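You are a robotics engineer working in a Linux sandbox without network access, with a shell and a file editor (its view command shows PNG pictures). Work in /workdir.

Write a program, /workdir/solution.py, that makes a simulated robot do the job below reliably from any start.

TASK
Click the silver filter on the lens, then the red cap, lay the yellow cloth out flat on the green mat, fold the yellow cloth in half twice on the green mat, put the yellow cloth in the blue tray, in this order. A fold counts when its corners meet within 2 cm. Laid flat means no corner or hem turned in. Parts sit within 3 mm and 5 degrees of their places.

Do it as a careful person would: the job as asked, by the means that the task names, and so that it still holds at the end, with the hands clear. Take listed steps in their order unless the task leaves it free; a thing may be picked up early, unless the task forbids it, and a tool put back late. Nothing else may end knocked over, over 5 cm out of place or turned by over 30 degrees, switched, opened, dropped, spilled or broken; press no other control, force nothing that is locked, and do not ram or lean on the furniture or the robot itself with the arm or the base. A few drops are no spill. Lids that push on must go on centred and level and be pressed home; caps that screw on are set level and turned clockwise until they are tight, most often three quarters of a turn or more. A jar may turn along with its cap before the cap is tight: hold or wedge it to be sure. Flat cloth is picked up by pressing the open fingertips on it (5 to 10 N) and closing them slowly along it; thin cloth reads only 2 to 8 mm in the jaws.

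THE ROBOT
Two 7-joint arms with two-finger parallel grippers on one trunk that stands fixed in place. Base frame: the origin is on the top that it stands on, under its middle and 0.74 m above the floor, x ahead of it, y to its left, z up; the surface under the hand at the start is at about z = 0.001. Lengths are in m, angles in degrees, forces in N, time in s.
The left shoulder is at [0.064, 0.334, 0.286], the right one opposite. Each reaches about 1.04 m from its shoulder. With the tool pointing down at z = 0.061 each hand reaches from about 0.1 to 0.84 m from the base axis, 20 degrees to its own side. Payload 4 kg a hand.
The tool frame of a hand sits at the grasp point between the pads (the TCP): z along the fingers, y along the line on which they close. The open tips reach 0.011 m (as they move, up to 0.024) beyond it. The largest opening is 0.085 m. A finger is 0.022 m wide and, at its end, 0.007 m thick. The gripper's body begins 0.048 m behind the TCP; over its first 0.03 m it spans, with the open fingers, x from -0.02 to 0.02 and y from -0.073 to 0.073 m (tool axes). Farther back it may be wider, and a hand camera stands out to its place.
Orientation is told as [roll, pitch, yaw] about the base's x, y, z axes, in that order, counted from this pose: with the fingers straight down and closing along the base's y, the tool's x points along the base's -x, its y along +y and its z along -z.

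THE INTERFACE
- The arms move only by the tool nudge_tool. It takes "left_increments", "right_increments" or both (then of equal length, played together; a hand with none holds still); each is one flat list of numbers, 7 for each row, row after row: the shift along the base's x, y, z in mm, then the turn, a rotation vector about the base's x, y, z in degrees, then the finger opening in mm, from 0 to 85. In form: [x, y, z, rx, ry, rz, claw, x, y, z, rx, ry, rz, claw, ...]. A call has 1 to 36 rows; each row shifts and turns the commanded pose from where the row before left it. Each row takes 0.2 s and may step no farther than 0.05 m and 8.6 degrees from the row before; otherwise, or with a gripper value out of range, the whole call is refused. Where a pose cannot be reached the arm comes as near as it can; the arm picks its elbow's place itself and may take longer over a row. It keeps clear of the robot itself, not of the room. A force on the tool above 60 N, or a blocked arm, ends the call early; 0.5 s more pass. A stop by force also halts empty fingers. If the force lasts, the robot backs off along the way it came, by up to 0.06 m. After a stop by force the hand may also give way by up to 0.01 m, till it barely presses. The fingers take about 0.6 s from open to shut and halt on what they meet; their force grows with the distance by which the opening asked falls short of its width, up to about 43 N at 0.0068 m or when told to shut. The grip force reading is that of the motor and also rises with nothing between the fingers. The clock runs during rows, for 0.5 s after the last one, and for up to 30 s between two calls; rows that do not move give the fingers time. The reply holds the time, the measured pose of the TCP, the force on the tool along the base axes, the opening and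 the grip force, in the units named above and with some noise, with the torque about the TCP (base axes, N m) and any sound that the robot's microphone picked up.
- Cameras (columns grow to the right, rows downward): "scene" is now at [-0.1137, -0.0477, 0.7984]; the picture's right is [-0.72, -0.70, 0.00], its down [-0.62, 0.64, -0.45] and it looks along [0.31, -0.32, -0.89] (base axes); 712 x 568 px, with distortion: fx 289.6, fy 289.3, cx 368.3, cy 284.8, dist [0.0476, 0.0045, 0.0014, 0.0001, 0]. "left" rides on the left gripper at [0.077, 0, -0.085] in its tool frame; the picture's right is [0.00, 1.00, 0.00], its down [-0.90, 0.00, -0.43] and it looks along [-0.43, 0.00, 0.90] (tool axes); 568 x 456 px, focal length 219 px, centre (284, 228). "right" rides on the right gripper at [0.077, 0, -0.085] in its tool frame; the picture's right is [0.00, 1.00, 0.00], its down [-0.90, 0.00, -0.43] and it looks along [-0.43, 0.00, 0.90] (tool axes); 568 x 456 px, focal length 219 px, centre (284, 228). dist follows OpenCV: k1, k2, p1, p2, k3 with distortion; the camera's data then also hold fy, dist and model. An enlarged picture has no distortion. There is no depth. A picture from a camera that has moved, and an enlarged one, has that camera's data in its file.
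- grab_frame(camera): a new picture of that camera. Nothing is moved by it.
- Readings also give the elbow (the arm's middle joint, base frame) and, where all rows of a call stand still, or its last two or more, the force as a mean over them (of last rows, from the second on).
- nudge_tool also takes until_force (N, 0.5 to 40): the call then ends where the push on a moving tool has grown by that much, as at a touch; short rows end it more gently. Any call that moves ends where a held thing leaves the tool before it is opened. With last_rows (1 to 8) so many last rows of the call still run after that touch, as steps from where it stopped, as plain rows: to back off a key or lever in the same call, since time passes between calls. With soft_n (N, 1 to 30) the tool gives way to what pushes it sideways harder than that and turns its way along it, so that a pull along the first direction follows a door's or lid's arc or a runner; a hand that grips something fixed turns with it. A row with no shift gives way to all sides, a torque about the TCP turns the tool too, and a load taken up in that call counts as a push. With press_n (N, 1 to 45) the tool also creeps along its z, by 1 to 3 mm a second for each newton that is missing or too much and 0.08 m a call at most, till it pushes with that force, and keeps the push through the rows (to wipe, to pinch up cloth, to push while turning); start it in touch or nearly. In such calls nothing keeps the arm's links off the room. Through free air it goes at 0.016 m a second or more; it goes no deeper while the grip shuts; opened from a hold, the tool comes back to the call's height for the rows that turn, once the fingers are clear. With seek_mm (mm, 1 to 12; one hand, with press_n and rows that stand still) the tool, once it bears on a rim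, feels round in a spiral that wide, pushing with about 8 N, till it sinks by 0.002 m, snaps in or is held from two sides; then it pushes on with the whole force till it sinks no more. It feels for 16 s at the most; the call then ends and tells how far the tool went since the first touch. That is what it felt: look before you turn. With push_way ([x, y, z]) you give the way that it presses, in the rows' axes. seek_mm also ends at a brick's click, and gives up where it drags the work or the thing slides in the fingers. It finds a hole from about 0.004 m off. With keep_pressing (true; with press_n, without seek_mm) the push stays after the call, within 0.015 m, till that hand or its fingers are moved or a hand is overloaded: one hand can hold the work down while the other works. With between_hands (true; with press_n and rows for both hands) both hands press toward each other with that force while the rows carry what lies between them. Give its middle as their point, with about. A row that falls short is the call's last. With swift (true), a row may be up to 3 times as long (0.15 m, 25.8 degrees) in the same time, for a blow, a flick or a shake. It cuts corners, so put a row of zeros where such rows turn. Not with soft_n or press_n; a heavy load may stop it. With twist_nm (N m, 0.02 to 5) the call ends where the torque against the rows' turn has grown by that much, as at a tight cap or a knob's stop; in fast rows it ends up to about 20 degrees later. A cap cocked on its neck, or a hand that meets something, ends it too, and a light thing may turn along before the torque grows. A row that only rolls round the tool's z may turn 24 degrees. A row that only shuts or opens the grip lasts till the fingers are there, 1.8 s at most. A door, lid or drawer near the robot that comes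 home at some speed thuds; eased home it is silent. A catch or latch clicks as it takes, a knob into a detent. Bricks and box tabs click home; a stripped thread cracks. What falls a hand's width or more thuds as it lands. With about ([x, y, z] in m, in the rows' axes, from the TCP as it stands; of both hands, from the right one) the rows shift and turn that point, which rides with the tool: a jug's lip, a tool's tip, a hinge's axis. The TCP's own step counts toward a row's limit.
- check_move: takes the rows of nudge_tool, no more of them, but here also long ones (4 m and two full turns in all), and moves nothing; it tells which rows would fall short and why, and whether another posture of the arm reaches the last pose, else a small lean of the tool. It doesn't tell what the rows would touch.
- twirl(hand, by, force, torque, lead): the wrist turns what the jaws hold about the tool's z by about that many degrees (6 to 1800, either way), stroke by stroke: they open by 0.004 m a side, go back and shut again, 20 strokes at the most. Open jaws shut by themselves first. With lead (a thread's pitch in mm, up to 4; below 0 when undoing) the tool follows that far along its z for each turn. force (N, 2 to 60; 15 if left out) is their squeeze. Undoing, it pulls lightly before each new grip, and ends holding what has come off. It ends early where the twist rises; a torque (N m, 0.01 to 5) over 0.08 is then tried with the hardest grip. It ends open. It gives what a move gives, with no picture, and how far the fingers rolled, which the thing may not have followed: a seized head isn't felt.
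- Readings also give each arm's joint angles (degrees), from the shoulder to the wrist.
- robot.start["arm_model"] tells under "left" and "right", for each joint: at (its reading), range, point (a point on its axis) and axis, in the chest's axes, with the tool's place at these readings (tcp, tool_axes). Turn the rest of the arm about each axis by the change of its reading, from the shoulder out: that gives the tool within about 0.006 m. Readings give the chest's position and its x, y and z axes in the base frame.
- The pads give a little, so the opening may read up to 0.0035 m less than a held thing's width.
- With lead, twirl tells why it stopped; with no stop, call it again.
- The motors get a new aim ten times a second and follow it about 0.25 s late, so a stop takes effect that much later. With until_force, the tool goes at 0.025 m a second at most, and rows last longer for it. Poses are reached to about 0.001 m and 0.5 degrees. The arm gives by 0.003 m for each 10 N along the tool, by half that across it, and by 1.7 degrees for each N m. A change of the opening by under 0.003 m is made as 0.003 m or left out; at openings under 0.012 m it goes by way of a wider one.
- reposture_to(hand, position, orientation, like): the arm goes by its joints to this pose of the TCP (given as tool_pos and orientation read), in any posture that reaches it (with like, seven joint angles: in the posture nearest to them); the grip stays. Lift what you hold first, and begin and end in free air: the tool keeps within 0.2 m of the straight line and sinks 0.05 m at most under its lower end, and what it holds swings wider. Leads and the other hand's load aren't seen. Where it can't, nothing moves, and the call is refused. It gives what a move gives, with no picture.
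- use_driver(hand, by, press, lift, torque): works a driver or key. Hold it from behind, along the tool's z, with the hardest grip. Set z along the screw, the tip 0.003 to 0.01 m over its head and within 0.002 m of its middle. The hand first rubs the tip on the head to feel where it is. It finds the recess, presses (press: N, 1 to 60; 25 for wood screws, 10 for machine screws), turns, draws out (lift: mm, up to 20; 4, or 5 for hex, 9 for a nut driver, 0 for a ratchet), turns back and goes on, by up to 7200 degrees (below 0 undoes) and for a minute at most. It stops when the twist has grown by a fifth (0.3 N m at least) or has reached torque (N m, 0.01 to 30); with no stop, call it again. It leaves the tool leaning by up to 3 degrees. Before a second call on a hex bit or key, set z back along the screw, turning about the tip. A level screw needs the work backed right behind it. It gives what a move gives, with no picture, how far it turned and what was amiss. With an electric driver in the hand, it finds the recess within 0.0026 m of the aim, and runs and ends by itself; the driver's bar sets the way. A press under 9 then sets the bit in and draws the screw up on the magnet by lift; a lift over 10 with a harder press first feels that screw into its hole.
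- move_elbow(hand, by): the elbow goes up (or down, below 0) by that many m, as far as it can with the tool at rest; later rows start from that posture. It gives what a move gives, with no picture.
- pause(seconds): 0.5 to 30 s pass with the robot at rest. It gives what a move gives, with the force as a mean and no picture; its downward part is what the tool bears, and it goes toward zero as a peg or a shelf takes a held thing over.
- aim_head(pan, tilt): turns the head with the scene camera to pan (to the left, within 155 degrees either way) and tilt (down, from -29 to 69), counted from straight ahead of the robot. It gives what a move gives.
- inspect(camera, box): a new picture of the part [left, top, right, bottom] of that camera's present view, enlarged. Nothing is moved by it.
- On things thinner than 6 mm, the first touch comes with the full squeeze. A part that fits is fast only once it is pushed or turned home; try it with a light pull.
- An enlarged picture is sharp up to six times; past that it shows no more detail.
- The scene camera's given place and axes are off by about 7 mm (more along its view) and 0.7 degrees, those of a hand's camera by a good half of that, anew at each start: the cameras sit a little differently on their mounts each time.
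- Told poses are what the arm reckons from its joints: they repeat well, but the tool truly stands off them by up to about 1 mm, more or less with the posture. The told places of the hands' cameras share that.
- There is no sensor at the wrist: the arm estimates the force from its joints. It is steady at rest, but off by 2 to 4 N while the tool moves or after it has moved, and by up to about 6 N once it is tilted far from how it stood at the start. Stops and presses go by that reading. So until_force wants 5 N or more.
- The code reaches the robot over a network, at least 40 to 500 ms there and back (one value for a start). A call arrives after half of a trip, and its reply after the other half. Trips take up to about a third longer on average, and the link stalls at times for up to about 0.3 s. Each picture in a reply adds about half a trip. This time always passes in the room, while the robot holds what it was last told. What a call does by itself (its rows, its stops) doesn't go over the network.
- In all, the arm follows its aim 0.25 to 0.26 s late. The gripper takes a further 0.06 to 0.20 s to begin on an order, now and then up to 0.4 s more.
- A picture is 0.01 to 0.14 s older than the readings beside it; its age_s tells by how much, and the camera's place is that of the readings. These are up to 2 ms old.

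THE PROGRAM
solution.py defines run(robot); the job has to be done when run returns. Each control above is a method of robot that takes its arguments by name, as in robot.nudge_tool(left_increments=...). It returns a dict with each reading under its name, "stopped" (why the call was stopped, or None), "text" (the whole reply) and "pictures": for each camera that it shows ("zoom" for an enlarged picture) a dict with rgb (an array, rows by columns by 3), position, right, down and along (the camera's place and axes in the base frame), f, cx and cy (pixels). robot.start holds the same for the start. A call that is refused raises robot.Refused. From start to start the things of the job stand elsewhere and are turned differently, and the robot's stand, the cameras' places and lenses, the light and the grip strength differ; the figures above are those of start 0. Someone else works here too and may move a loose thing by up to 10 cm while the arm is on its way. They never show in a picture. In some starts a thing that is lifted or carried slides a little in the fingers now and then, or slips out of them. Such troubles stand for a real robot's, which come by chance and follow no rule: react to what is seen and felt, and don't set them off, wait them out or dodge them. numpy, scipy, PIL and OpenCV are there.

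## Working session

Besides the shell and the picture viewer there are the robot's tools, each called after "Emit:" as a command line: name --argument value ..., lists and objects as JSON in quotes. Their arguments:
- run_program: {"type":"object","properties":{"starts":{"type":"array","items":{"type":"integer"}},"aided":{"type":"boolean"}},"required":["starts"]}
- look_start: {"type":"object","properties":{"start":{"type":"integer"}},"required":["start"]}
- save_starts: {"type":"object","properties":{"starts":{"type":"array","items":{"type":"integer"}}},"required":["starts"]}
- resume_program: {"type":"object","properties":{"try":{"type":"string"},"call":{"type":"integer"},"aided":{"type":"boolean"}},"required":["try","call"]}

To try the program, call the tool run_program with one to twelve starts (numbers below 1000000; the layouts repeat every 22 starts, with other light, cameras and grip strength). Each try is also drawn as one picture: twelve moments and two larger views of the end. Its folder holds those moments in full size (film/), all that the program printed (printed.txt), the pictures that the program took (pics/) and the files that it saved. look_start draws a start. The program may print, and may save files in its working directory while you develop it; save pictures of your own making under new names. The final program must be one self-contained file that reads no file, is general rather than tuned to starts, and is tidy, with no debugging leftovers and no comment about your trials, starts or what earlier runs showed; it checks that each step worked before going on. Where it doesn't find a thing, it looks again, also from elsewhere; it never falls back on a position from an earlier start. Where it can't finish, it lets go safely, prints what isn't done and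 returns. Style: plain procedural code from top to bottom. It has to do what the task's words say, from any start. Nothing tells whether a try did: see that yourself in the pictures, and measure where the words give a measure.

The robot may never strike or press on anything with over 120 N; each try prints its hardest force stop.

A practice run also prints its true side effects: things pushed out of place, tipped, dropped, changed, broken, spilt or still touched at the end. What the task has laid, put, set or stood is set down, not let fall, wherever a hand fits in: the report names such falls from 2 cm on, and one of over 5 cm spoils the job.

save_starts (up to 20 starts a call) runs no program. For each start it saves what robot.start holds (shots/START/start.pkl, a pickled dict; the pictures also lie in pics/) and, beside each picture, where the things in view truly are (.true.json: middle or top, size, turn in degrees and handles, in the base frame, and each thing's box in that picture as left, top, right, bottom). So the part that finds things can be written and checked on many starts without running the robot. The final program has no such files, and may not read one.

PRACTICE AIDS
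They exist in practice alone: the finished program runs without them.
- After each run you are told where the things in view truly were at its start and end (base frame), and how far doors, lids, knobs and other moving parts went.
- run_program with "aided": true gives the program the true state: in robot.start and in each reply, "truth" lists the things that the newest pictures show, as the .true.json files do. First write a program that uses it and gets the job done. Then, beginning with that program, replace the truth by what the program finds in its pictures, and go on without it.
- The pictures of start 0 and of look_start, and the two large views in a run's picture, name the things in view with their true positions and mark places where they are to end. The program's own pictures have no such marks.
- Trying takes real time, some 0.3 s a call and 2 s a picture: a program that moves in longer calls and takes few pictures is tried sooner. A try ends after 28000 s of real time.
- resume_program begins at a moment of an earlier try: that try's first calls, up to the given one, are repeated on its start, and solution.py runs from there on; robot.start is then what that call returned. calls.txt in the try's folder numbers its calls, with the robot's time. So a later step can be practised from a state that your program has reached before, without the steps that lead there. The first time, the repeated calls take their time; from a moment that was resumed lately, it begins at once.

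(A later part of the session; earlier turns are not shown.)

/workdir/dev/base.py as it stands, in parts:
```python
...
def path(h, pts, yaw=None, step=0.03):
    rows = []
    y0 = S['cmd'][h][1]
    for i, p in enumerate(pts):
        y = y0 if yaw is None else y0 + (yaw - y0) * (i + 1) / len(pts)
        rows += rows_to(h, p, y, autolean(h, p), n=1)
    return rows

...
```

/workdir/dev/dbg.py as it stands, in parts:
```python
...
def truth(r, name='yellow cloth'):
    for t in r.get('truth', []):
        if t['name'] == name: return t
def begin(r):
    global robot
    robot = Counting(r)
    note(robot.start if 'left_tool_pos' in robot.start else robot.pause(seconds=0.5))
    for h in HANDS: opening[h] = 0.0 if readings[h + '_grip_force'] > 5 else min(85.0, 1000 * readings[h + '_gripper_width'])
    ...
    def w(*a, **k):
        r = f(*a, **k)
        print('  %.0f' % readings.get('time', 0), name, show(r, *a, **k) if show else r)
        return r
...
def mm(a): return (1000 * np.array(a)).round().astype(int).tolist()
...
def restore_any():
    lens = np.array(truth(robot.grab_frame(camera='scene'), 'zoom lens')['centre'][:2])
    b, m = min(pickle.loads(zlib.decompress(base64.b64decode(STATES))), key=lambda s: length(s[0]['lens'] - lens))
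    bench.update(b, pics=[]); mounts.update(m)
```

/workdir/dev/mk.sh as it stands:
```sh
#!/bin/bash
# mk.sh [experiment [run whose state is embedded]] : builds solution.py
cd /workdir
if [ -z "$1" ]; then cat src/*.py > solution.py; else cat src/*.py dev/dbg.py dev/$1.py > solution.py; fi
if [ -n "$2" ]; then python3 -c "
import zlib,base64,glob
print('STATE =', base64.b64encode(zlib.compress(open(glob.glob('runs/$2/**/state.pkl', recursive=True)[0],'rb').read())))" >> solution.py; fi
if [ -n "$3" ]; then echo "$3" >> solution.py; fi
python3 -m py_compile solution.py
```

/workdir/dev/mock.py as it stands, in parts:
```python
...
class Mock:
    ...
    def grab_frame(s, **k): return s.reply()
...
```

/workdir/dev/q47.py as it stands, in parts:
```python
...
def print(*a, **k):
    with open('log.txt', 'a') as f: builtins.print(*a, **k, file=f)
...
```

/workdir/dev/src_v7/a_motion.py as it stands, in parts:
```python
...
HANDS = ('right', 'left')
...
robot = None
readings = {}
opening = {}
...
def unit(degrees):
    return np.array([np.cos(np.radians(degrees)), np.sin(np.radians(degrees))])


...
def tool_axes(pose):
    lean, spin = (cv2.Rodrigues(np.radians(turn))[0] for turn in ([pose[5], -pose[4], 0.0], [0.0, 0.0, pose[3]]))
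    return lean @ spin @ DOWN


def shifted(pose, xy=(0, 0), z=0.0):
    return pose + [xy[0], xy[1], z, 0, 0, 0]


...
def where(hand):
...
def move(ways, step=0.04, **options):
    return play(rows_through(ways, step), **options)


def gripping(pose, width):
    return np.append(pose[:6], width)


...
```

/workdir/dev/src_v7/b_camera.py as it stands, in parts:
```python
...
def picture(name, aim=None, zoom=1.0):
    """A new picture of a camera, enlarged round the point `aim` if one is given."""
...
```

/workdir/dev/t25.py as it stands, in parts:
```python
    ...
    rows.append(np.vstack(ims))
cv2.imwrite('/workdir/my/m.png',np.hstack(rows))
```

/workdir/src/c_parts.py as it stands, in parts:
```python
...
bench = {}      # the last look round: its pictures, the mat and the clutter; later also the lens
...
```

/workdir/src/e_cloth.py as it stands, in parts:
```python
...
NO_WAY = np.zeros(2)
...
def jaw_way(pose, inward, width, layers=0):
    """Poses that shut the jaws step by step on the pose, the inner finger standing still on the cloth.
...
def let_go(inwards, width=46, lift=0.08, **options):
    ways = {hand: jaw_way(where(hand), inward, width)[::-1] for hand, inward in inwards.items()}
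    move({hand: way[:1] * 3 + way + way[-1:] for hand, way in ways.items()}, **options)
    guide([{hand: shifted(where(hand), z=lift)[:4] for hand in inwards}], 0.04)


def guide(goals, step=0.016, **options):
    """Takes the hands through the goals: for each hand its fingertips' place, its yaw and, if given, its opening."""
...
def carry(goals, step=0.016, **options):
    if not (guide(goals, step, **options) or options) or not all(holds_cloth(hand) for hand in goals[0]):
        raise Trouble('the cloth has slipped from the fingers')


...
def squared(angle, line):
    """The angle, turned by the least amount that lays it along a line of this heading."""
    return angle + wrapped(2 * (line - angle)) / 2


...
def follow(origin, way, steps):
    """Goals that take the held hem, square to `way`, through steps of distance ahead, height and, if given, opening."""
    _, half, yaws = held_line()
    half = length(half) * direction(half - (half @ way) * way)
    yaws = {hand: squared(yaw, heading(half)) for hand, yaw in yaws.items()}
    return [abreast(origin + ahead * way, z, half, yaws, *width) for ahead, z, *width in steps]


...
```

Emit:
run_program --starts '[44,45,46,48,50,52,55,56,59,61,64,65]' --aided true

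```text
start 44: the program ran to its end; ended at 461 s after 181 calls; force stops 0; side effects: none; picture: runs/139_start44/film.png
truly, at the start (base frame, m): zoom lens middle [0.356, -0.072, 0.033], turned 12.0 degrees; silver filter middle [0.258, -0.094, 0.011], turned -125.0 degrees; red cap middle [0.036, -0.14, 0.008], turned 4.0 degrees; yellow cloth middle [0.236, -0.431, 0.012], its own corners [[0.077, -0.447, 0.014], [0.158, -0.63, 0.003], [0.346, -0.377, 0.003], [0.374, -0.277, 0.01]], 43% lying open; green mat top [0.228, -0.43, 0.002], turned 90.0 degrees; lens tray top [0.141, -0.83, 0.004], turned -92.0 degrees; white stock carton middle [0.558, -0.6, 0.038], turned -84.0 degrees; dusting brush middle [0.549, -0.481, 0.004], turned -65.0 degrees; dust blower middle [0.568, -0.37, 0.063], turned 90.0 degrees; white stock carton middle [0.563, -0.24, 0.03], turned -86.0 degrees; white stock carton middle [0.57, -0.678, 0.038], turned -93.0 degrees; wiring chart middle [0.517, 0.315, 0.133], turned -90.0 degrees; white stock carton middle [0.558, -0.756, 0.038], turned -88.0 degrees
truly, at the end (base frame, m): zoom lens middle [0.356, -0.072, 0.033], turned 12.0 degrees; silver filter middle [0.258, -0.094, 0.011], turned -125.0 degrees; red cap middle [0.036, -0.14, 0.008], turned 4.0 degrees; yellow cloth middle [0.12, -0.834, 0.012], its own corners [[0.144, -0.711, 0.019], [0.229, -0.749, 0.009], [0.192, -0.737, 0.008], [0.086, -0.862, 0.02]], 28% lying open; green mat top [0.228, -0.43, 0.002], turned 90.0 degrees; lens tray top [0.141, -0.83, 0.004], turned -92.0 degrees; wiring chart middle [0.517, 0.315, 0.133], turned -90.0 degrees; blue tray middle [0.141, -0.83, 0.014], turned -92.0 degrees; white stock carton middle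 [0.558, -0.756, 0.038], turned -88.0 degrees; white stock carton middle [0.57, -0.678, 0.038], turned -93.0 degrees; blue patch plug middle [0.138, 0.095, 0.008], turned -25.0 degrees; white stock carton middle [0.558, -0.6, 0.038], turned -84.0 degrees; green patch plug middle [0.103, 0.12, 0.008], turned -25.0 degrees

start 45: the program ran to its end; ended at 393 s after 159 calls; force stops 0; side effects: none; picture: runs/139_start45/film.png
truly, at the start (base frame, m): zoom lens middle [0.279, -0.128, 0.033], turned 10.0 degrees; silver filter middle [0.104, -0.129, 0.011], turned -93.0 degrees; red cap middle [0.191, -0.051, 0.007], turned -89.0 degrees; yellow cloth middle [0.192, -0.42, 0.012], its own corners [[0.036, -0.458, 0.015], [0.142, -0.629, 0.003], [0.293, -0.351, 0.003], [0.306, -0.248, 0.01]], 43% lying open; green mat top [0.228, -0.43, 0.002], turned 90.0 degrees; lens tray top [0.116, -0.829, 0.004], turned -92.0 degrees; white stock carton middle [0.558, -0.6, 0.038], turned -84.0 degrees; dusting brush middle [0.548, -0.481, 0.004], turned -65.0 degrees; white stock carton middle [0.57, -0.678, 0.038], turned -93.0 degrees; dust blower middle [0.568, -0.37, 0.063], turned 90.0 degrees; white stock carton middle [0.563, -0.24, 0.03], turned -86.0 degrees; white stock carton middle [0.558, -0.756, 0.038], turned -88.0 degrees; wiring chart middle [0.517, 0.315, 0.133], turned -90.0 degrees; white stock carton middle [0.57, -0.834, 0.038], turned -99.0 degrees
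truly, at the end (base frame, m): zoom lens middle [0.279, -0.128, 0.033], turned 10.0 degrees; silver filter middle [0.104, -0.129, 0.011], turned -93.0 degrees; red cap middle [0.191, -0.051, 0.007], turned -89.0 degrees; yellow cloth middle [0.104, -0.824, 0.01], its own corners [[0.173, -0.723, 0.009], [0.179, -0.738, 0.008], [0.174, -0.746, 0.011], [0.172, -0.751, 0.01]], 26% lying open; green mat top [0.228, -0.43, 0.002], turned 90.0 degrees; lens tray top [0.116, -0.829, 0.004], turned -92.0 degrees; wiring chart middle [0.517, 0.315, 0.133], turned -90.0 degrees; blue tray middle [0.116, -0.829, 0.014], turned -92.0 degrees; white stock carton middle [0.558, -0.756, 0.038], turned -88.0 degrees; white stock carton middle [0.57, -0.678, 0.038], turned -93.0 degrees; blue patch plug middle [0.138, 0.095, 0.008], turned -25.0 degrees; white stock carton middle [0.558, -0.6, 0.038], turned -84.0 degrees; green patch plug middle [0.103, 0.12, 0.008], turned -25.0 degrees

start 46: the program ran to its end; ended at 552 s after 213 calls; force stops 0; side effects: none; picture: runs/139_start46/film.png
truly, at the start (base frame, m): zoom lens middle [0.224, -0.127, 0.033], turned 80.0 degrees; silver filter middle [0.352, -0.07, 0.011], turned 91.0 degrees; red cap middle [0.133, -0.03, 0.007], turned -67.0 degrees; yellow cloth middle [0.205, -0.415, 0.012], its own corners [[0.057, -0.475, 0.016], [0.184, -0.629, 0.003], [0.297, -0.334, 0.003], [0.296, -0.23, 0.011]], 43% lying open; green mat top [0.228, -0.43, 0.002], turned 90.0 degrees; lens tray top [0.195, -0.834, 0.004], turned -86.0 degrees; white stock carton middle [0.558, -0.6, 0.038], turned -84.0 degrees; dust blower middle [0.568, -0.37, 0.063], turned 90.0 degrees; dusting brush middle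 [0.548, -0.481, 0.004], turned -65.0 degrees; white stock carton middle [0.57, -0.678, 0.038], turned -93.0 degrees; white stock carton middle [0.558, -0.756, 0.038], turned -88.0 degrees; white stock carton middle [0.563, -0.24, 0.03], turned -86.0 degrees; white stock carton middle [0.57, -0.834, 0.038], turned -99.0 degrees
truly, at the end (base frame, m): zoom lens middle [0.224, -0.127, 0.033], turned 80.0 degrees; silver filter middle [0.352, -0.07, 0.011], turned 91.0 degrees; red cap middle [0.133, -0.03, 0.007], turned -67.0 degrees; yellow cloth middle [0.3, -0.484, 0.013], its own corners [[0.258, -0.297, 0.006], [0.274, -0.483, 0.003], [0.306, -0.679, 0.008], [0.226, -0.399, 0.024]], 31% lying open; green mat top [0.228, -0.43, 0.002], turned 90.0 degrees; lens tray top [0.195, -0.834, 0.004], turned -86.0 degrees; wiring chart middle [0.517, 0.315, 0.133], turned -90.0 degrees; blue tray middle [0.195, -0.834, 0.014], turned -86.0 degrees; white stock carton middle [0.558, -0.6, 0.038], turned -84.0 degrees; white stock carton middle [0.57, -0.678, 0.038], turned -93.0 degrees; white stock carton middle [0.558, -0.756, 0.038], turned -88.0 degrees; white stock carton middle [0.57, -0.834, 0.038], turned -99.0 degrees; blue patch plug middle [0.138, 0.095, 0.008], turned -25.0 degrees; dusting brush middle [0.548, -0.481, 0.004], turned -65.0 degrees; green patch plug middle [0.103, 0.12, 0.008], turned -25.0 degrees

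start 48: the program ran to its end; ended at 430 s after 164 calls; force stops 0; side effects: none; picture: runs/139_start48/film.png
truly, at the start (base frame, m): zoom lens middle [0.031, -0.12, 0.033], turned -42.0 degrees; silver filter middle [0.328, -0.086, 0.011], turned -64.0 degrees; red cap middle [0.101, -0.037, 0.007], turned -78.0 degrees; yellow cloth middle [0.281, -0.451, 0.012], its own corners [[0.162, -0.557, 0.015], [0.334, -0.659, 0.003], [0.341, -0.345, 0.003], [0.305, -0.246, 0.011]], 42% lying open; green mat top [0.228, -0.43, 0.002], turned 90.0 degrees; lens tray top [0.108, -0.834, 0.004], turned -89.0 degrees; white stock carton middle [0.558, -0.6, 0.038], turned -84.0 degrees; white stock carton middle [0.57, -0.678, 0.038], turned -93.0 degrees; white stock carton middle [0.558, -0.756, 0.038], turned -88.0 degrees; dusting brush middle [0.548, -0.481, 0.004], turned -65.0 degrees; white stock carton middle [0.57, -0.834, 0.038], turned -99.0 degrees; dust blower middle [0.568, -0.37, 0.063], turned 90.0 degrees; white stock carton middle [0.563, -0.24, 0.03], turned -86.0 degrees
truly, at the end (base frame, m): zoom lens middle [0.031, -0.12, 0.033], turned -42.0 degrees; silver filter middle [0.328, -0.086, 0.011], turned -64.0 degrees; red cap middle [0.101, -0.037, 0.007], turned -78.0 degrees; yellow cloth middle [0.098, -0.837, 0.01], its own corners [[0.166, -0.735, 0.006], [0.173, -0.746, 0.005], [0.165, -0.75, 0.013], [0.152, -0.752, 0.009]], 26% lying open; green mat top [0.228, -0.43, 0.002], turned 90.0 degrees; lens tray top [0.108, -0.834, 0.004], turned -89.0 degrees; wiring chart middle [0.517, 0.315, 0.133], turned -90.0 degrees; blue tray middle [0.108, -0.834, 0.014], turned -89.0 degrees; white stock carton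 middle [0.558, -0.756, 0.038], turned -88.0 degrees; white stock carton middle [0.57, -0.678, 0.038], turned -93.0 degrees; blue patch plug middle [0.138, 0.095, 0.008], turned -25.0 degrees; white stock carton middle [0.558, -0.6, 0.038], turned -84.0 degrees; green patch plug middle [0.103, 0.12, 0.008], turned -25.0 degrees

start 50: the program ran to its end; ended at 529 s after 183 calls; force stops 0; side effects: none; picture: runs/139_start50/film.png
truly, at the start (base frame, m): zoom lens middle [0.15, -0.025, 0.033], turned -154.0 degrees; silver filter middle [0.165, -0.125, 0.011], turned -53.0 degrees; red cap middle [0.01, -0.111, 0.007], turned 166.0 degrees; yellow cloth middle [0.193, -0.4, 0.012], its own corners [[0.049, -0.47, 0.015], [0.188, -0.614, 0.003], [0.277, -0.311, 0.003], [0.269, -0.208, 0.011]], 43% lying open; green mat top [0.228, -0.43, 0.002], turned 90.0 degrees; lens tray top [0.104, -0.839, 0.004], turned -91.0 degrees; white stock carton middle [0.558, -0.6, 0.038], turned -84.0 degrees; dusting brush middle [0.549, -0.481, 0.004], turned -65.0 degrees; dust blower middle [0.568, -0.37, 0.063], turned 90.0 degrees; white stock carton middle [0.57, -0.678, 0.038], turned -93.0 degrees; white stock carton middle [0.563, -0.24, 0.03], turned -86.0 degrees; white stock carton middle [0.558, -0.756, 0.038], turned -88.0 degrees; white stock carton middle [0.57, -0.834, 0.038], turned -99.0 degrees
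truly, at the end (base frame, m): zoom lens middle [0.15, -0.025, 0.033], turned -154.0 degrees; silver filter middle [0.165, -0.125, 0.011], turned -53.0 degrees; red cap middle [0.01, -0.111, 0.007], turned 166.0 degrees; yellow cloth middle [0.089, -0.837, 0.01], its own corners [[0.154, -0.731, 0.007], [0.155, -0.74, 0.005], [0.166, -0.758, 0.007], [0.157, -0.791, 0.008]], 26% lying open; green mat top [0.228, -0.43, 0.002], turned 90.0 degrees; lens tray top [0.104, -0.839, 0.004], turned -91.0 degrees; wiring chart middle [0.517, 0.315, 0.133], turned -90.0 degrees; blue tray middle [0.104, -0.839, 0.014], turned -91.0 degrees; white stock carton middle [0.558, -0.756, 0.038], turned -88.0 degrees; white stock carton middle [0.57, -0.678, 0.038], turned -93.0 degrees; blue patch plug middle [0.138, 0.095, 0.008], turned -25.0 degrees; white stock carton middle [0.558, -0.6, 0.038], turned -84.0 degrees; green patch plug middle [0.103, 0.12, 0.008], turned -25.0 degrees

start 52: the program ran to its end; ended at 461 s after 161 calls; force stops 0; side effects: none; picture: runs/139_start52/film.png
truly, at the start (base frame, m): zoom lens middle [0.32, -0.108, 0.033], turned 14.0 degrees; silver filter middle [0.175, -0.077, 0.011], turned -94.0 degrees; red cap middle [0.033, -0.103, 0.007], turned -178.0 degrees; yellow cloth middle [0.241, -0.431, 0.012], its own corners [[0.087, -0.478, 0.015], [0.202, -0.643, 0.003], [0.339, -0.359, 0.003], [0.346, -0.254, 0.01]], 43% lying open; green mat top [0.228, -0.43, 0.002], turned 90.0 degrees; lens tray top [0.244, -0.833, 0.004], turned -88.0 degrees; dust blower middle [0.568, -0.37, 0.063], turned 90.0 degrees; dusting brush middle [0.549, -0.481, 0.004], turned -65.0 degrees; white stock carton middle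 [0.558, -0.6, 0.038], turned -84.0 degrees; white stock carton middle [0.57, -0.678, 0.038], turned -93.0 degrees; white stock carton middle [0.563, -0.24, 0.03], turned -86.0 degrees; white stock carton middle [0.558, -0.756, 0.038], turned -88.0 degrees
truly, at the end (base frame, m): zoom lens middle [0.32, -0.108, 0.033], turned 14.0 degrees; silver filter middle [0.175, -0.077, 0.011], turned -94.0 degrees; red cap middle [0.033, -0.103, 0.007], turned -178.0 degrees; yellow cloth middle [0.224, -0.847, 0.012], its own corners [[0.272, -0.722, 0.006], [0.298, -0.74, 0.01], [0.306, -0.754, 0.015], [0.19, -0.877, 0.013]], 26% lying open; green mat top [0.228, -0.43, 0.002], turned 90.0 degrees; lens tray top [0.244, -0.833, 0.004], turned -88.0 degrees; wiring chart middle [0.517, 0.315, 0.133], turned -90.0 degrees; blue tray middle [0.244, -0.833, 0.014], turned -88.0 degrees; white stock carton middle [0.558, -0.756, 0.038], turned -88.0 degrees; white stock carton middle [0.57, -0.678, 0.038], turned -93.0 degrees; white stock carton middle [0.558, -0.6, 0.038], turned -84.0 degrees; blue patch plug middle [0.138, 0.095, 0.008], turned -25.0 degrees; green patch plug middle [0.103, 0.12, 0.008], turned -25.0 degrees

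start 55: the program ran to its end; ended at 359 s after 135 calls; force stops 0; side effects: none; picture: runs/139_start55/film.png
truly, at the start (base frame, m): zoom lens middle [0.29, -0.135, 0.033], turned 160.0 degrees; silver filter middle [0.143, -0.12, 0.011], turned -11.0 degrees; red cap middle [0.167, 0.017, 0.007], turned 60.0 degrees; yellow cloth middle [0.202, -0.45, 0.012], its own corners [[0.063, -0.529, 0.015], [0.211, -0.664, 0.003], [0.282, -0.356, 0.003], [0.266, -0.253, 0.011]], 43% lying open; green mat top [0.228, -0.43, 0.002], turned 90.0 degrees; lens tray top [0.16, -0.837, 0.004], turned -90.0 degrees; white stock carton middle [0.558, -0.6, 0.038], turned -84.0 degrees; white stock carton middle [0.57, -0.678, 0.038], turned -93.0 degrees; dusting brush middle [0.549, -0.481, 0.004], turned -65.0 degrees; white stock carton middle [0.558, -0.756, 0.038], turned -88.0 degrees; dust blower middle [0.568, -0.37, 0.063], turned 90.0 degrees; white stock carton middle [0.57, -0.834, 0.038], turned -99.0 degrees; white stock carton middle [0.563, -0.24, 0.03], turned -86.0 degrees
truly, at the end (base frame, m): zoom lens middle [0.29, -0.135, 0.033], turned 160.0 degrees; silver filter middle [0.143, -0.12, 0.011], turned -11.0 degrees; red cap middle [0.167, 0.017, 0.007], turned 60.0 degrees; yellow cloth middle [0.145, -0.834, 0.01], its own corners [[0.195, -0.729, 0.006], [0.207, -0.739, 0.005], [0.212, -0.734, 0.006], [0.208, -0.756, 0.008]], 26% lying open; green mat top [0.228, -0.43, 0.002], turned 90.0 degrees; lens tray top [0.16, -0.837, 0.004], turned -90.0 degrees; wiring chart middle [0.517, 0.315, 0.133], turned -90.0 degrees; blue tray middle [0.16, -0.837, 0.014], turned -90.0 degrees; white stock carton middle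 [0.558, -0.756, 0.038], turned -88.0 degrees; blue patch plug middle [0.138, 0.095, 0.008], turned -25.0 degrees; white stock carton middle [0.57, -0.678, 0.038], turned -93.0 degrees; white stock carton middle [0.558, -0.6, 0.038], turned -84.0 degrees; green patch plug middle [0.103, 0.12, 0.008], turned -25.0 degrees

start 56: the program ran to its end; ended at 453 s after 166 calls; force stops 0; side effects: none; picture: runs/139_start56/film.png
truly, at the start (base frame, m): zoom lens middle [0.211, -0.022, 0.033], turned 91.0 degrees; silver filter middle [0.109, 0.015, 0.011], turned 164.0 degrees; red cap middle [0.03, -0.094, 0.008], turned -167.0 degrees; yellow cloth middle [0.247, -0.365, 0.012], its own corners [[0.101, -0.431, 0.015], [0.237, -0.579, 0.003], [0.334, -0.278, 0.003], [0.328, -0.174, 0.011]], 43% lying open; green mat top [0.228, -0.38, 0.002], turned 90.0 degrees; lens tray top [0.116, -0.776, 0.004], turned -92.0 degrees; white stock carton middle [0.558, -0.55, 0.038], turned -84.0 degrees; dust blower middle [0.568, -0.32, 0.063], turned 90.0 degrees; dusting brush middle [0.549, -0.431, 0.004], turned -65.0 degrees; white stock carton middle [0.563, -0.19, 0.03], turned -86.0 degrees; white stock carton middle [0.57, -0.628, 0.038], turned -93.0 degrees; white stock carton middle [0.558, -0.706, 0.038], turned -88.0 degrees
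truly, at the end (base frame, m): zoom lens middle [0.211, -0.022, 0.033], turned 91.0 degrees; silver filter middle [0.109, 0.015, 0.011], turned 164.0 degrees; red cap middle [0.03, -0.094, 0.008], turned -167.0 degrees; yellow cloth middle [0.103, -0.775, 0.012], its own corners [[0.16, -0.663, 0.005], [0.185, -0.689, 0.012], [0.147, -0.685, 0.009], [0.171, -0.707, 0.008]], 25% lying open; green mat top [0.228, -0.38, 0.002], turned 90.0 degrees; lens tray top [0.116, -0.776, 0.004], turned -92.0 degrees; wiring chart middle [0.517, 0.365, 0.133], turned -90.0 degrees; blue tray middle [0.116, -0.776, 0.014], turned -92.0 degrees; blue patch plug middle [0.138, 0.145, 0.008], turned -25.0 degrees; green patch plug middle [0.103, 0.17, 0.008], turned -25.0 degrees; white stock carton middle [0.558, -0.706, 0.038], turned -88.0 degrees; white stock carton middle [0.57, -0.628, 0.038], turned -93.0 degrees; white stock carton middle [0.558, -0.55, 0.038], turned -84.0 degrees

start 59: the program ran to its end; ended at 398 s after 160 calls; force stops 0; side effects: none; picture: runs/139_start59/film.png
truly, at the start (base frame, m): zoom lens middle [0.247, -0.045, 0.034], turned 142.0 degrees; silver filter middle [0.051, 0.086, 0.011], turned 100.0 degrees; red cap middle [0.146, 0.046, 0.007], turned -160.0 degrees; yellow cloth middle [0.268, -0.36, 0.012], its own corners [[0.114, -0.404, 0.015], [0.227, -0.571, 0.003], [0.367, -0.287, 0.003], [0.376, -0.183, 0.011]], 43% lying open; green mat top [0.228, -0.33, 0.002], turned 90.0 degrees; lens tray top [0.156, -0.736, 0.004], turned -89.0 degrees; white stock carton middle [0.558, -0.5, 0.038], turned -84.0 degrees; white stock carton middle [0.563, -0.14, 0.03], turned -86.0 degrees; white stock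 carton middle [0.57, -0.578, 0.038], turned -93.0 degrees; white stock carton middle [0.558, -0.656, 0.038], turned -88.0 degrees; dusting brush middle [0.548, -0.381, 0.004], turned -65.0 degrees; dust blower middle [0.568, -0.27, 0.063], turned 90.0 degrees; white stock carton middle [0.57, -0.734, 0.038], turned -99.0 degrees
truly, at the end (base frame, m): zoom lens middle [0.247, -0.045, 0.034], turned 142.0 degrees; silver filter middle [0.051, 0.086, 0.011], turned 100.0 degrees; red cap middle [0.146, 0.046, 0.007], turned -160.0 degrees; yellow cloth middle [0.147, -0.737, 0.01], its own corners [[0.207, -0.628, 0.006], [0.203, -0.629, 0.005], [0.211, -0.653, 0.008], [0.204, -0.685, 0.008]], 25% lying open; green mat top [0.228, -0.33, 0.002], turned 90.0 degrees; lens tray top [0.156, -0.736, 0.004], turned -89.0 degrees; wiring chart middle [0.517, 0.415, 0.133], turned -90.0 degrees; blue tray middle [0.156, -0.736, 0.014], turned -89.0 degrees; blue patch plug middle [0.138, 0.195, 0.008], turned -25.0 degrees; green patch plug middle [0.103, 0.22, 0.008], turned -25.0 degrees; white stock carton middle [0.558, -0.656, 0.038], turned -88.0 degrees; white stock carton middle [0.57, -0.578, 0.038], turned -93.0 degrees; white stock carton middle [0.558, -0.5, 0.038], turned -84.0 degrees; yellow patch plug middle [0.068, 0.175, 0.008], turned -25.0 degrees

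start 61: the program ran to its end; ended at 534 s after 170 calls; force stops 0; side effects: none; picture: runs/139_start61/film.png
truly, at the start (base frame, m): zoom lens middle [0.316, -0.112, 0.033], turned -94.0 degrees; silver filter middle [0.22, -0.07, 0.011], turned 57.0 degrees; red cap middle [0.136, -0.069, 0.007], turned -68.0 degrees; yellow cloth middle [0.259, -0.412, 0.012], its own corners [[0.102, -0.443, 0.015], [0.199, -0.618, 0.003], [0.364, -0.349, 0.003], [0.383, -0.247, 0.011]], 43% lying open; green mat top [0.228, -0.43, 0.002], turned 90.0 degrees; lens tray top [0.257, -0.835, 0.004], turned -85.0 degrees; dust blower middle [0.568, -0.37, 0.063], turned 90.0 degrees; white stock carton middle [0.558, -0.6, 0.038], turned -84.0 degrees; dusting brush middle [0.549, -0.481, 0.004], turned -65.0 degrees; white stock carton middle [0.563, -0.24, 0.03], turned -86.0 degrees; white stock carton middle [0.57, -0.678, 0.038], turned -93.0 degrees
truly, at the end (base frame, m): zoom lens middle [0.316, -0.112, 0.033], turned -94.0 degrees; silver filter middle [0.22, -0.07, 0.011], turned 57.0 degrees; red cap middle [0.136, -0.069, 0.007], turned -68.0 degrees; yellow cloth middle [0.292, -0.369, 0.004], its own corners [[0.116, -0.553, 0.008], [0.457, -0.535, 0.003], [0.463, -0.195, 0.005], [0.112, -0.211, 0.003]], 97% lying open; green mat top [0.228, -0.43, 0.002], turned 90.0 degrees; wiring chart middle [0.517, 0.315, 0.133], turned -90.0 degrees; dust blower middle [0.568, -0.37, 0.063], turned 90.0 degrees; dusting brush middle [0.549, -0.481, 0.004], turned -65.0 degrees; white stock carton middle [0.558, -0.6, 0.038], turned -84.0 degrees; white stock carton middle [0.563, -0.24, 0.03], turned -86.0 degrees; blue patch plug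 middle [0.138, 0.095, 0.008], turned -25.0 degrees; green patch plug middle [0.103, 0.12, 0.008], turned -25.0 degrees

start 64: the program ran to its end; ended at 494 s after 174 calls; force stops 0; side effects: none; picture: runs/139_start64/film.png
truly, at the start (base frame, m): zoom lens middle [0.355, -0.101, 0.033], turned 31.0 degrees; silver filter middle [0.073, -0.121, 0.011], turned 48.0 degrees; red cap middle [0.182, -0.106, 0.007], turned -47.0 degrees; yellow cloth middle [0.262, -0.455, 0.012], its own corners [[0.104, -0.477, 0.015], [0.191, -0.657, 0.003], [0.371, -0.398, 0.003], [0.395, -0.297, 0.009]], 43% lying open; green mat top [0.228, -0.43, 0.002], turned 90.0 degrees; lens tray top [0.13, -0.835, 0.004], turned -88.0 degrees; white stock carton middle [0.558, -0.6, 0.038], turned -84.0 degrees; dusting brush middle [0.548, -0.481, 0.004], turned -65.0 degrees; dust blower middle [0.568, -0.37, 0.063], turned 90.0 degrees; white stock carton middle [0.57, -0.678, 0.038], turned -93.0 degrees; white stock carton middle [0.558, -0.756, 0.038], turned -88.0 degrees; white stock carton middle [0.563, -0.24, 0.03], turned -86.0 degrees; wiring chart middle [0.517, 0.315, 0.133], turned -90.0 degrees
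truly, at the end (base frame, m): zoom lens middle [0.355, -0.101, 0.033], turned 31.0 degrees; silver filter middle [0.073, -0.121, 0.011], turned 48.0 degrees; red cap middle [0.182, -0.106, 0.007], turned -47.0 degrees; yellow cloth middle [0.285, -0.36, 0.003], its own corners [[0.47, -0.537, 0.009], [0.134, -0.54, 0.018], [0.101, -0.195, 0.003], [0.452, -0.194, 0.003]], 99% lying open; green mat top [0.228, -0.43, 0.002], turned 90.0 degrees; lens tray top [0.13, -0.835, 0.004], turned -88.0 degrees; wiring chart middle [0.517, 0.315, 0.133], turned -90.0 degrees; dust blower middle [0.568, -0.37, 0.063], turned 90.0 degrees; dusting brush middle [0.548, -0.481, 0.004], turned -65.0 degrees; white stock carton middle [0.558, -0.6, 0.038], turned -84.0 degrees; white stock carton middle [0.563, -0.24, 0.03], turned -86.0 degrees; blue patch plug middle [0.138, 0.095, 0.008], turned -25.0 degrees; green patch plug middle [0.103, 0.12, 0.008], turned -25.0 degrees

start 65: the program ran to its end; ended at 572 s after 185 calls; force stops 0; side effects: none; picture: runs/139_start65/film.png
truly, at the start (base frame, m): zoom lens middle [0.221, -0.414, 0.033], turned -91.0 degrees; silver filter middle [0.351, -0.466, 0.011], turned 24.0 degrees; red cap middle [0.263, -0.517, 0.007], turned 67.0 degrees; yellow cloth middle [0.142, -0.064, 0.012], its own corners [[0.24, 0.064, 0.015], [0.051, 0.131, 0.003], [0.105, -0.181, 0.003], [0.16, -0.269, 0.011]], 43% lying open; green mat top [0.172, -0.07, 0.002], turned -90.0 degrees; lens tray top [0.306, 0.344, 0.004], turned 88.0 degrees; red patch plug middle [0.402, -0.585, 0.008], turned 155.0 degrees; yellow patch plug middle [0.332, -0.575, 0.008], turned 155.0 degrees; white patch plug middle [0.367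, -0.63, 0.008], turned 155.0 degrees; green patch plug middle [0.297, -0.62, 0.008], turned 155.0 degrees; blue patch plug middle [0.262, -0.595, 0.008], turned 155.0 degrees
truly, at the end (base frame, m): zoom lens middle [0.221, -0.414, 0.033], turned -91.0 degrees; silver filter middle [0.351, -0.466, 0.011], turned 24.0 degrees; red cap middle [0.263, -0.517, 0.007], turned 67.0 degrees; yellow cloth middle [0.145, 0.026, 0.016], its own corners [[0.284, 0.051, 0.003], [0.198, 0.126, 0.003], [0.212, 0.006, 0.006], [0.086, -0.182, 0.007]], 31% lying open; green mat top [0.172, -0.07, 0.002], turned -90.0 degrees; lens tray top [0.306, 0.344, 0.004], turned 88.0 degrees; blue tray middle [0.306, 0.344, 0.014], turned 88.0 degrees
```

```bash
cd /workdir; python3 dev/lg.py 139 | sed 's/{S [^}]*}//g; s/  */ /g' | cut -c1-420; for s in 44 45 46 48 50 52 55 56 59 61 64 65; do echo "$s $(grep -E '^  S ' runs/139_start$s/log.txt | sed 's/  S //' | tr '\n' '|')"; done
```

```text
44| {0.009} #24:0.43 Dff #49:0.96 L #74:0.99 Dhh r2 l0 #103:0.52<13/14> FSstripf-8,-11,5h-9,5,9 {[32, 112]} r0 l30 r1 l45 r2 l39 r2 l40 #164:0.28<178/178> {rejected} I {1 lies_in_tray False} end<182/182>
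45| {0.0} #24:0.43 Dff #49:0.94 L #73:0.98 Dhh r1 l1 #102:0.51<4/5> FSstripf1,-3,5h3,0,7 {[64, 45]} r2 l1 #142:0.25<33/33> {rejected} I {1 lies_in_tray False} end<28/28>
46| {0.009} #24:0.44 Dff #49:1.00 L #74:1.00 Dhh r1 l1 #103:0.52<17/17> FSstripf-10,-14,4h-9,8,3 {[101, 101]} r99 l37 r99 l1 r99 l1 r99 l0 #164:0.35 Dhf #189:0.32<360/360> Uh :0.31<385/385> {LIMIT} end<385/385>
48| {0.0} #24:0.44 Dffmr #53:0.90 L #78:1.02 Dhh r0 l2 #107:0.53<8/8> FSstripf3,-5,6h4,-7,4 {[80, 44]} r1 l1 #147:0.26<23/23> {rejected} I {1 lies_in_tray True} end<22/22>
50| {0.009} #24:0.43 Dff !{3 (right ): held thing left tool} {TROUBLE 110 the cloth has slipped from the fingers } #42:0.45 Dhf #71:0.97 L #97:1.01 Dhh r1 l1 #126:0.52<9/9> FSstripf-2,-8,6h-5,5,4 {[77, 44]} r1 l0 #166:0.26<50/50> {rejected} I {1 lies_in_tray True} end<60/60>
52| {0.009} #24:0.42 Dff #49:0.95 L #74:0.98 Dhh r1 l0 #103:0.50<16/16> FSstripf-6,-9,5h-10,12,7 {[84, 95]} r2 l2 #143:0.24<179/179> {rejected} I {1 lies_in_tray True} end<175/175>
55| {0.0} #24:0.42 Dff #49:1.00 Dhh r0 l1 #78:0.51<6/6> FSstripf-2,-5,4h3,-3,6 {[67, 88]} r2 l1 #118:0.25<24/24> {rejected} I {1 lies_in_tray True} end<29/30>
56| {0.0} #24:0.44 Dff #53:0.95 L #80:1.00 Dhh r2 l1 #109:0.52<31/31> FSstripf5,-3,7h5,-30,3 {[80, 32]} r0 l20 #149:0.26<46/46> {rejected} I {1 lies_in_tray False} end<45/45>
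59| {0.009} #24:0.43 Dff #49:0.97 L #74:1.01 Dhh r1 l1 #103:0.52<14/15> FSstripf-11,-9,3h-8,12,3 {[48, 41]} r0 l0 #143:0.26<53/53> I {1 lies_in_tray True} end<57/57>
61| {0.009} #24:0.43 Dff !{9 (right ): held thing left tool} {TROUBLE 119 the cloth has slipped from the fingers } #47:0.34 Dff #72:0.33 Uh #95:0.46<229/229> Dff #119:0.61 Dff #144:0.73 L :1.00 {LIMIT} end<>
64| {0.0} #24:0.45 Dff #49:0.83 L #75:1.02 Dhh #100:1.02 Dff #124:0.93 L #149:1.03 Dhf :1.04 {LIMIT} end<>
65| {0.009} #25:0.43 Dffmlml #60:0.52 Dfh!220.0['lefthandoutofreach,approachedasfarasthearmcan:row4(row4:joint4atitsend(1isatthes !{left out of reach, approached as far as arm can: row 1 (row 1: joint 4 at its end (1 is} {miss ['right', 'left'] ! 224.7 ['left hand out of reach, approached as far as the arm can: row 5 } !{left out of reach, approached as far as arm can: row 5 (row 5: joint 4 at its end (1 is} !{left o
44 grip T 6,20,21 B 4,1,5 f -6,-10,5|J1 -4,-6,4 y-38|J2 -10,1,4 y-34|landed Tf 1,20,6 Bf -7,-35,7 Bh -105,-119,10 Th -38,13,28|released Tf 1,20,7 Bf 0,-34,5 Bh -104,-120,5 Th 8,6,3|patted Tf 1,21,7 Bf 16,-39,3 Bh -105,-120,5 Th 14,4,3|
45 grip T 1,8,7 B 1,0,5 f 0,-3,6|J1 1,-4,5 y-9|J2 -12,1,7 y-35|landed Tf -9,4,7 Bf 3,2,8 Bh -42,-11,18 Th -43,-1,21|released Tf -9,5,3 Bf 3,2,5 Bh -17,-7,6 Th -17,2,7|patted Tf -9,5,6 Bf 4,2,7 Bh -26,-10,7 Th -24,-3,8|
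46 grip T 7,23,8 B 3,4,8 f -10,-14,4|J1 -13,2,3 y-10|J2 -21,5,6 y-10|landed Tf 14,0,10 Bf 36,-189,9 Bh -113,-214,13 Th -42,7,23|released Tf 14,1,9 Bf 36,-189,9 Bh -115,-215,9 Th -21,9,4|patted Tf 14,-3,9 Bf 36,-189,9 Bh -115,-216,8 Th -21,10,3|
48 grip T 2,3,12 B 1,-3,13 f 3,-5,6|J1 3,-4,5 y-18|J2 -11,1,3 y-35|landed Tf -8,1,3 Bf 3,0,3 Bh -42,-13,27 Th -42,-5,26|released Tf -8,1,3 Bf 3,0,3 Bh -11,-8,7 Th -6,-3,6|patted Tf -7,0,3 Bf 4,0,5 Bh -10,-19,6 Th -10,-8,7|
50 grip T 1,22,9 B 1,10,4 f -2,-8,7|J1 0,-8,6 y-30|J2 -8,-4,3 y-29|landed Tf -2,-3,3 Bf 6,0,3 Bh -43,0,16 Th -44,11,22|released Tf -2,-3,3 Bf 6,1,3 Bh -38,-6,7 Th -23,2,5|patted Tf -2,-3,3 Bf 6,0,3 Bh -42,-6,6 Th -24,3,5|
52 grip T 1,21,15 B 3,0,6 f -3,-9,5|J1 -5,-4,4 y-21|J2 -12,0,3 y-23|landed Tf -5,5,3 Bf 1,4,12 Bh -85,-147,9 Th -44,11,27|released Tf -5,5,3 Bf 14,0,3 Bh -87,-147,8 Th -15,9,3|patted Tf -5,6,6 Bf 15,0,3 Bh -87,-147,9 Th -25,11,8|
55 grip T 6,14,25 B 2,11,11 f -2,-5,4|J1 -3,-2,4 y-13|J2 -12,4,4 y-33|landed Tf -7,5,5 Bf 5,1,3 Bh -41,0,19 Th -35,5,36|released Tf -7,5,3 Bf 5,1,3 Bh -18,4,5 Th -5,10,16|patted Tf -7,5,3 Bf 5,1,3 Bh -18,4,5 Th 3,12,3|
56 grip T 18,-25,7 B 2,10,2 f 8,-1,6|J1 8,-1,5 y-18|J2 -21,7,7 y-36|landed Tf -10,5,7 Bf 12,-5,5 Bh -32,-8,8 Th -27,-38,19|released Tf -10,5,5 Bf 15,-5,4 Bh -26,-1,7 Th -8,-27,6|patted Tf -9,5,5 Bf 19,-6,3 Bh -26,-5,7 Th -5,-34,6|
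59 grip T 1,14,9 B 0,2,2 f -10,-9,3|J1 -9,-8,3 y-25|J2 -9,-7,3 y-40|landed Tf -10,-4,3 Bf 0,2,16 Bh -45,-8,13 Th -44,4,22|released Tf -14,-7,3 Bf 4,1,14 Bh -36,-10,7 Th -18,6,13|patted Tf -17,-14,3 Bf 3,3,3 Bh -46,-12,6 Th -27,1,6|
61 
64 
65 
```

```bash
cd /workdir; cat > dev/w.py <<'E'
import sys,glob,cv2,numpy as np,os
# w.py RUN scale slice starts.. : rows of zoom pictures
run,s,sl=sys.argv[1],float(sys.argv[2]),[int(x) for x in sys.argv[3].split(',')]; rows=[]
for st in sys.argv[4:]:
    fs=sorted(glob.glob(f'/workdir/runs/{run}_start{st}/pics/*zoom.png')); row=[]
    for k in sl:
        f=fs[k]; v=cv2.resize(cv2.imread(f),(int(568*s),int(456*s)),interpolation=cv2.INTER_AREA); cv2.putText(v,st+':'+os.path.basename(f)[:-9],(3,14),0,0.45,(255,255,255)); row.append(v)
    rows.append(np.hstack(row))
cv2.imwrite('/workdir/my/m.png',np.vstack(rows))
E
python3 dev/w.py 139 0.62 -5,-3,-2,-1 45 48 55 50 59
```

```text
(no output)
```

View /workdir/my/m.png

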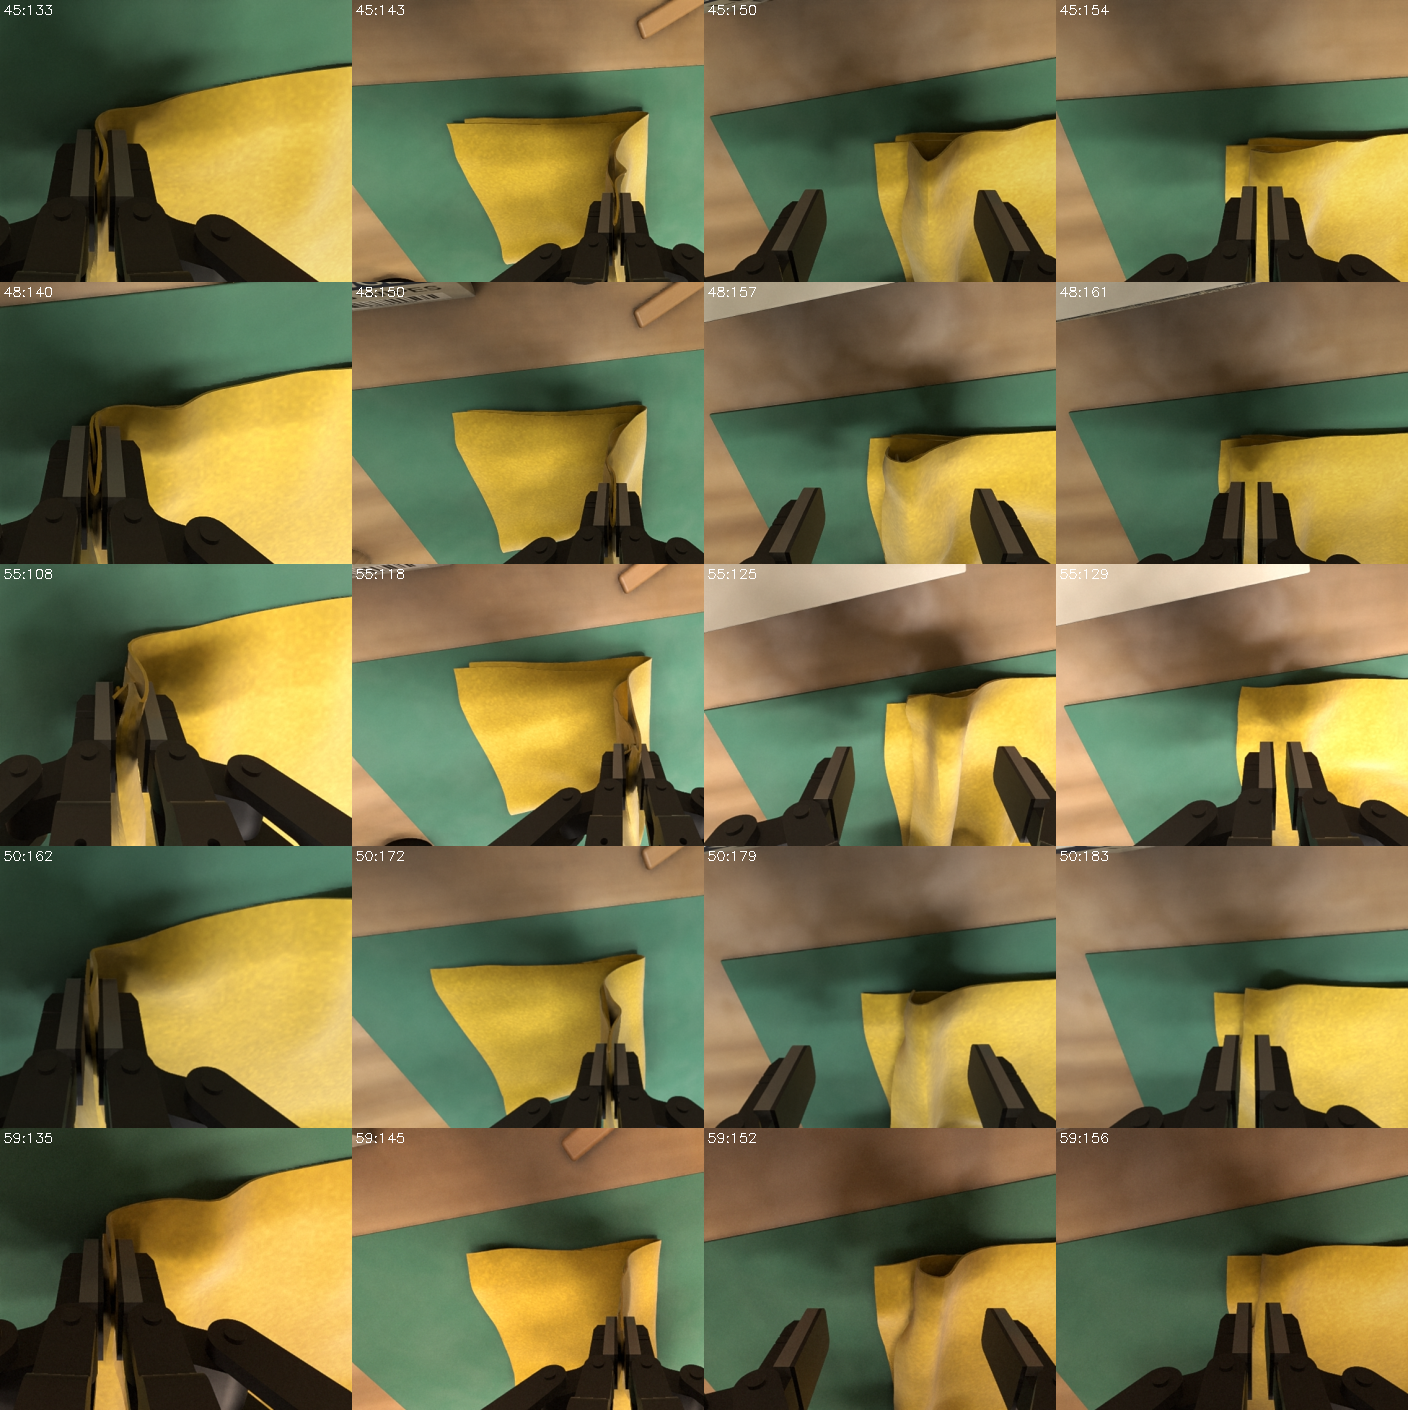

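```bash
cd /workdir; cat dev/states.py; cat > dev/q48.py <<'E'
def free(tag):
    t = truth(robot.grab_frame(camera='scene'))
    if not t: return print(tag, None, end=' ')
    E = np.array(t['own_corners'])[IDX]
    print('%s:y%d z%d,%d(%d,%d)' % (tag, 1000 * (E[1, :2] - ORIGIN) @ WAY, *mm(E[:2, 2]), 1000 * (E[0, :2] - E[1, :2]) @ WAY, 1000 * (E[0, 0] - E[1, 0])), end=' ')
def order_corners():
    global IDX, WAY
    C = np.array(truth(robot.grab_frame(camera='scene'))['own_corners']); WAY = np.array([0, np.sign(bench['tray'][1] - bench['lane'])])
    k = np.argsort(-C[:, :2] @ WAY); a = sorted(k[:2], key=lambda i: C[i, 2]); other_end = lambda i: [j for j in k[2:] if (j - i) % 2][0]
    IDX = [a[1], a[0], other_end(a[0]), other_end(a[1])]
def held(tag):
    t = truth(robot.grab_frame(camera='scene')); E = np.array(t['own_corners'])[IDX]; h = where('left')
    print(tag, ' '.join('%d,%d,%d' % (1000 * (c[:2] - h[:2]) @ WAY, 1000 * (c[0] - h[0]), 1000 * (c[2] - h[2])) for c in E[[3, 2]]), [round(1e4 * readings[h + '_gripper_width']) for h in HANDS], end=' ')
def run(r):
    global ORIGIN, WAY
    begin(r); restore_any(); order_corners()
    P = dict(bite=74, open=79, stop=26, up=14, press=10, out=13, over=22, back=16, z=8, rel=30, pat=None, dj=0, film=0); P.update(OPTS); print(OPTS)
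    C = np.array(truth(robot.grab_frame(camera='scene'))['own_corners'])[IDX]
    R0 = {h: where(h) for h in HANDS}; poses = {}
    for h in HANDS:
        p = R0[h].copy(); p[:3] += 0.07 * tool_axes(p)[:, 2]; p[2] = 0.002
        way = unit(squared(90, p[3] + 90)); poses[h] = shifted(p, way * (46 - P['bite']) / 1000)
    poses['left'][0] += P['out'] / 1000
    origin = (poses['left'] + poses['right'])[:2] / 2 + way * P['bite'] / 1000; ORIGIN, WAY = origin, way
    ways = {h: [w for w in jaw_way(shifted(poses[h], z=0.004), -way, P['open'], 2) if w[6] > P['stop'] - 3] for h in HANDS}
    move({h: [w[0] + [0, 0, z, 0, 0, 0, 0] for z in (0.03, 0.012, 0.006, 0)] for h, w in ways.items()})
    move({h: w[:1] * 3 + w + w[-1:] for h, w in ways.items()}, press_n=P['press'], push_way=[0, 0, -1])
    shot = lambda: picture('left', where('left')[:3] - [0, 0.01, 0], 3)
    shot(); held('arch'); print('z', round(1000 * where('left')[2], 1), end=' ')
    up = {h: shifted(where(h), z=P['up'] / 1000 + 0.002) for h in HANDS}; w = opening['left']
    if P['film']: move({h: [gripping(p, w)] * 2 for h, p in up.items()}); shot(); held('up')
    move({h: [gripping(p, w)] * 2 + [gripping(p, 12), gripping(p, 0), gripping(p, 0)] for h, p in up.items()})
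    shot(); held('pinched'); print()
    d = (P['up'] + P['dj']) / 1000
    carry(follow(origin, way, [(-0.1, 0.04), (-0.15, 0.19), (0.06, 0.265 + d)])); free('J1')
    carry(follow(origin, way, [(-0.015, 0.267 + d), (-0.095, 0.25 + d), (-0.24, 0.16 + d)])); free('J2')
    carry(follow(origin, way, [(-0.225, 0.135), (-0.15, 0.105)])); held('held'); shot()
    C = np.array(truth(robot.grab_frame(camera='scene'))['own_corners'])[IDX]; e = C[:2, :2].mean(0)
    landing = origin + ((e - origin) @ way - P['over'] / 1000) * way + [e[0] - 0.014 - where('left')[0], 0]
    def all4(tag):
        C = np.array(truth(robot.grab_frame(camera='scene'))['own_corners'])[IDX]
        print('\n', tag, ' '.join('%d,%d,%d' % (1000 * (c[:2] - e) @ way, 1000 * (c[0] - e[0]), 1000 * c[2]) for c in C), end=' '); picture('left', [*e, 0], 3)
    b, z = P['back'] / 1000, P['z'] / 1000
    carry(follow(landing, way, [(-0.06, 0.08), (b, 0.036)])); carry(follow(landing, way, [(b, 0.021), (0.6 * b, 0.013), (0, z)]), 0.005)
    all4('landed'); let_go(dict.fromkeys(HANDS, NO_WAY), P['rel'], lift=0.035); all4('released')
    if P['pat'] is not None:
        guide(follow(landing, way, [(P['pat'] / 1000, z, 6) for z in (0.045, 0.045, 0.045, 0.016, 0.004, 0.004, 0.05)]), 0.006); all4('patted')
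    print()
E
cat > dev/x.sh <<'E'
#!/bin/bash
cd /workdir; dev/mk.sh q48 "" "OPTS = dict($2)"; python3 dev/states.py $1; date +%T
E
dev/x.sh 118_start11 "film=1,pat=0"
```

```text
# states.py RUN_startN ... : appends a STATES table to solution.py
import sys,zlib,base64,pickle
T=[]
for r in sys.argv[1:]:
    b,m=pickle.load(open('/workdir/runs/%s/state.pkl'%r,'rb')); b.pop('views',0); b.pop('scene',0); T.append((b,m))
open('/workdir/solution.py','a').write('\nSTATES = %r\n'%base64.b64encode(zlib.compress(pickle.dumps(T))))
21:05:01
```

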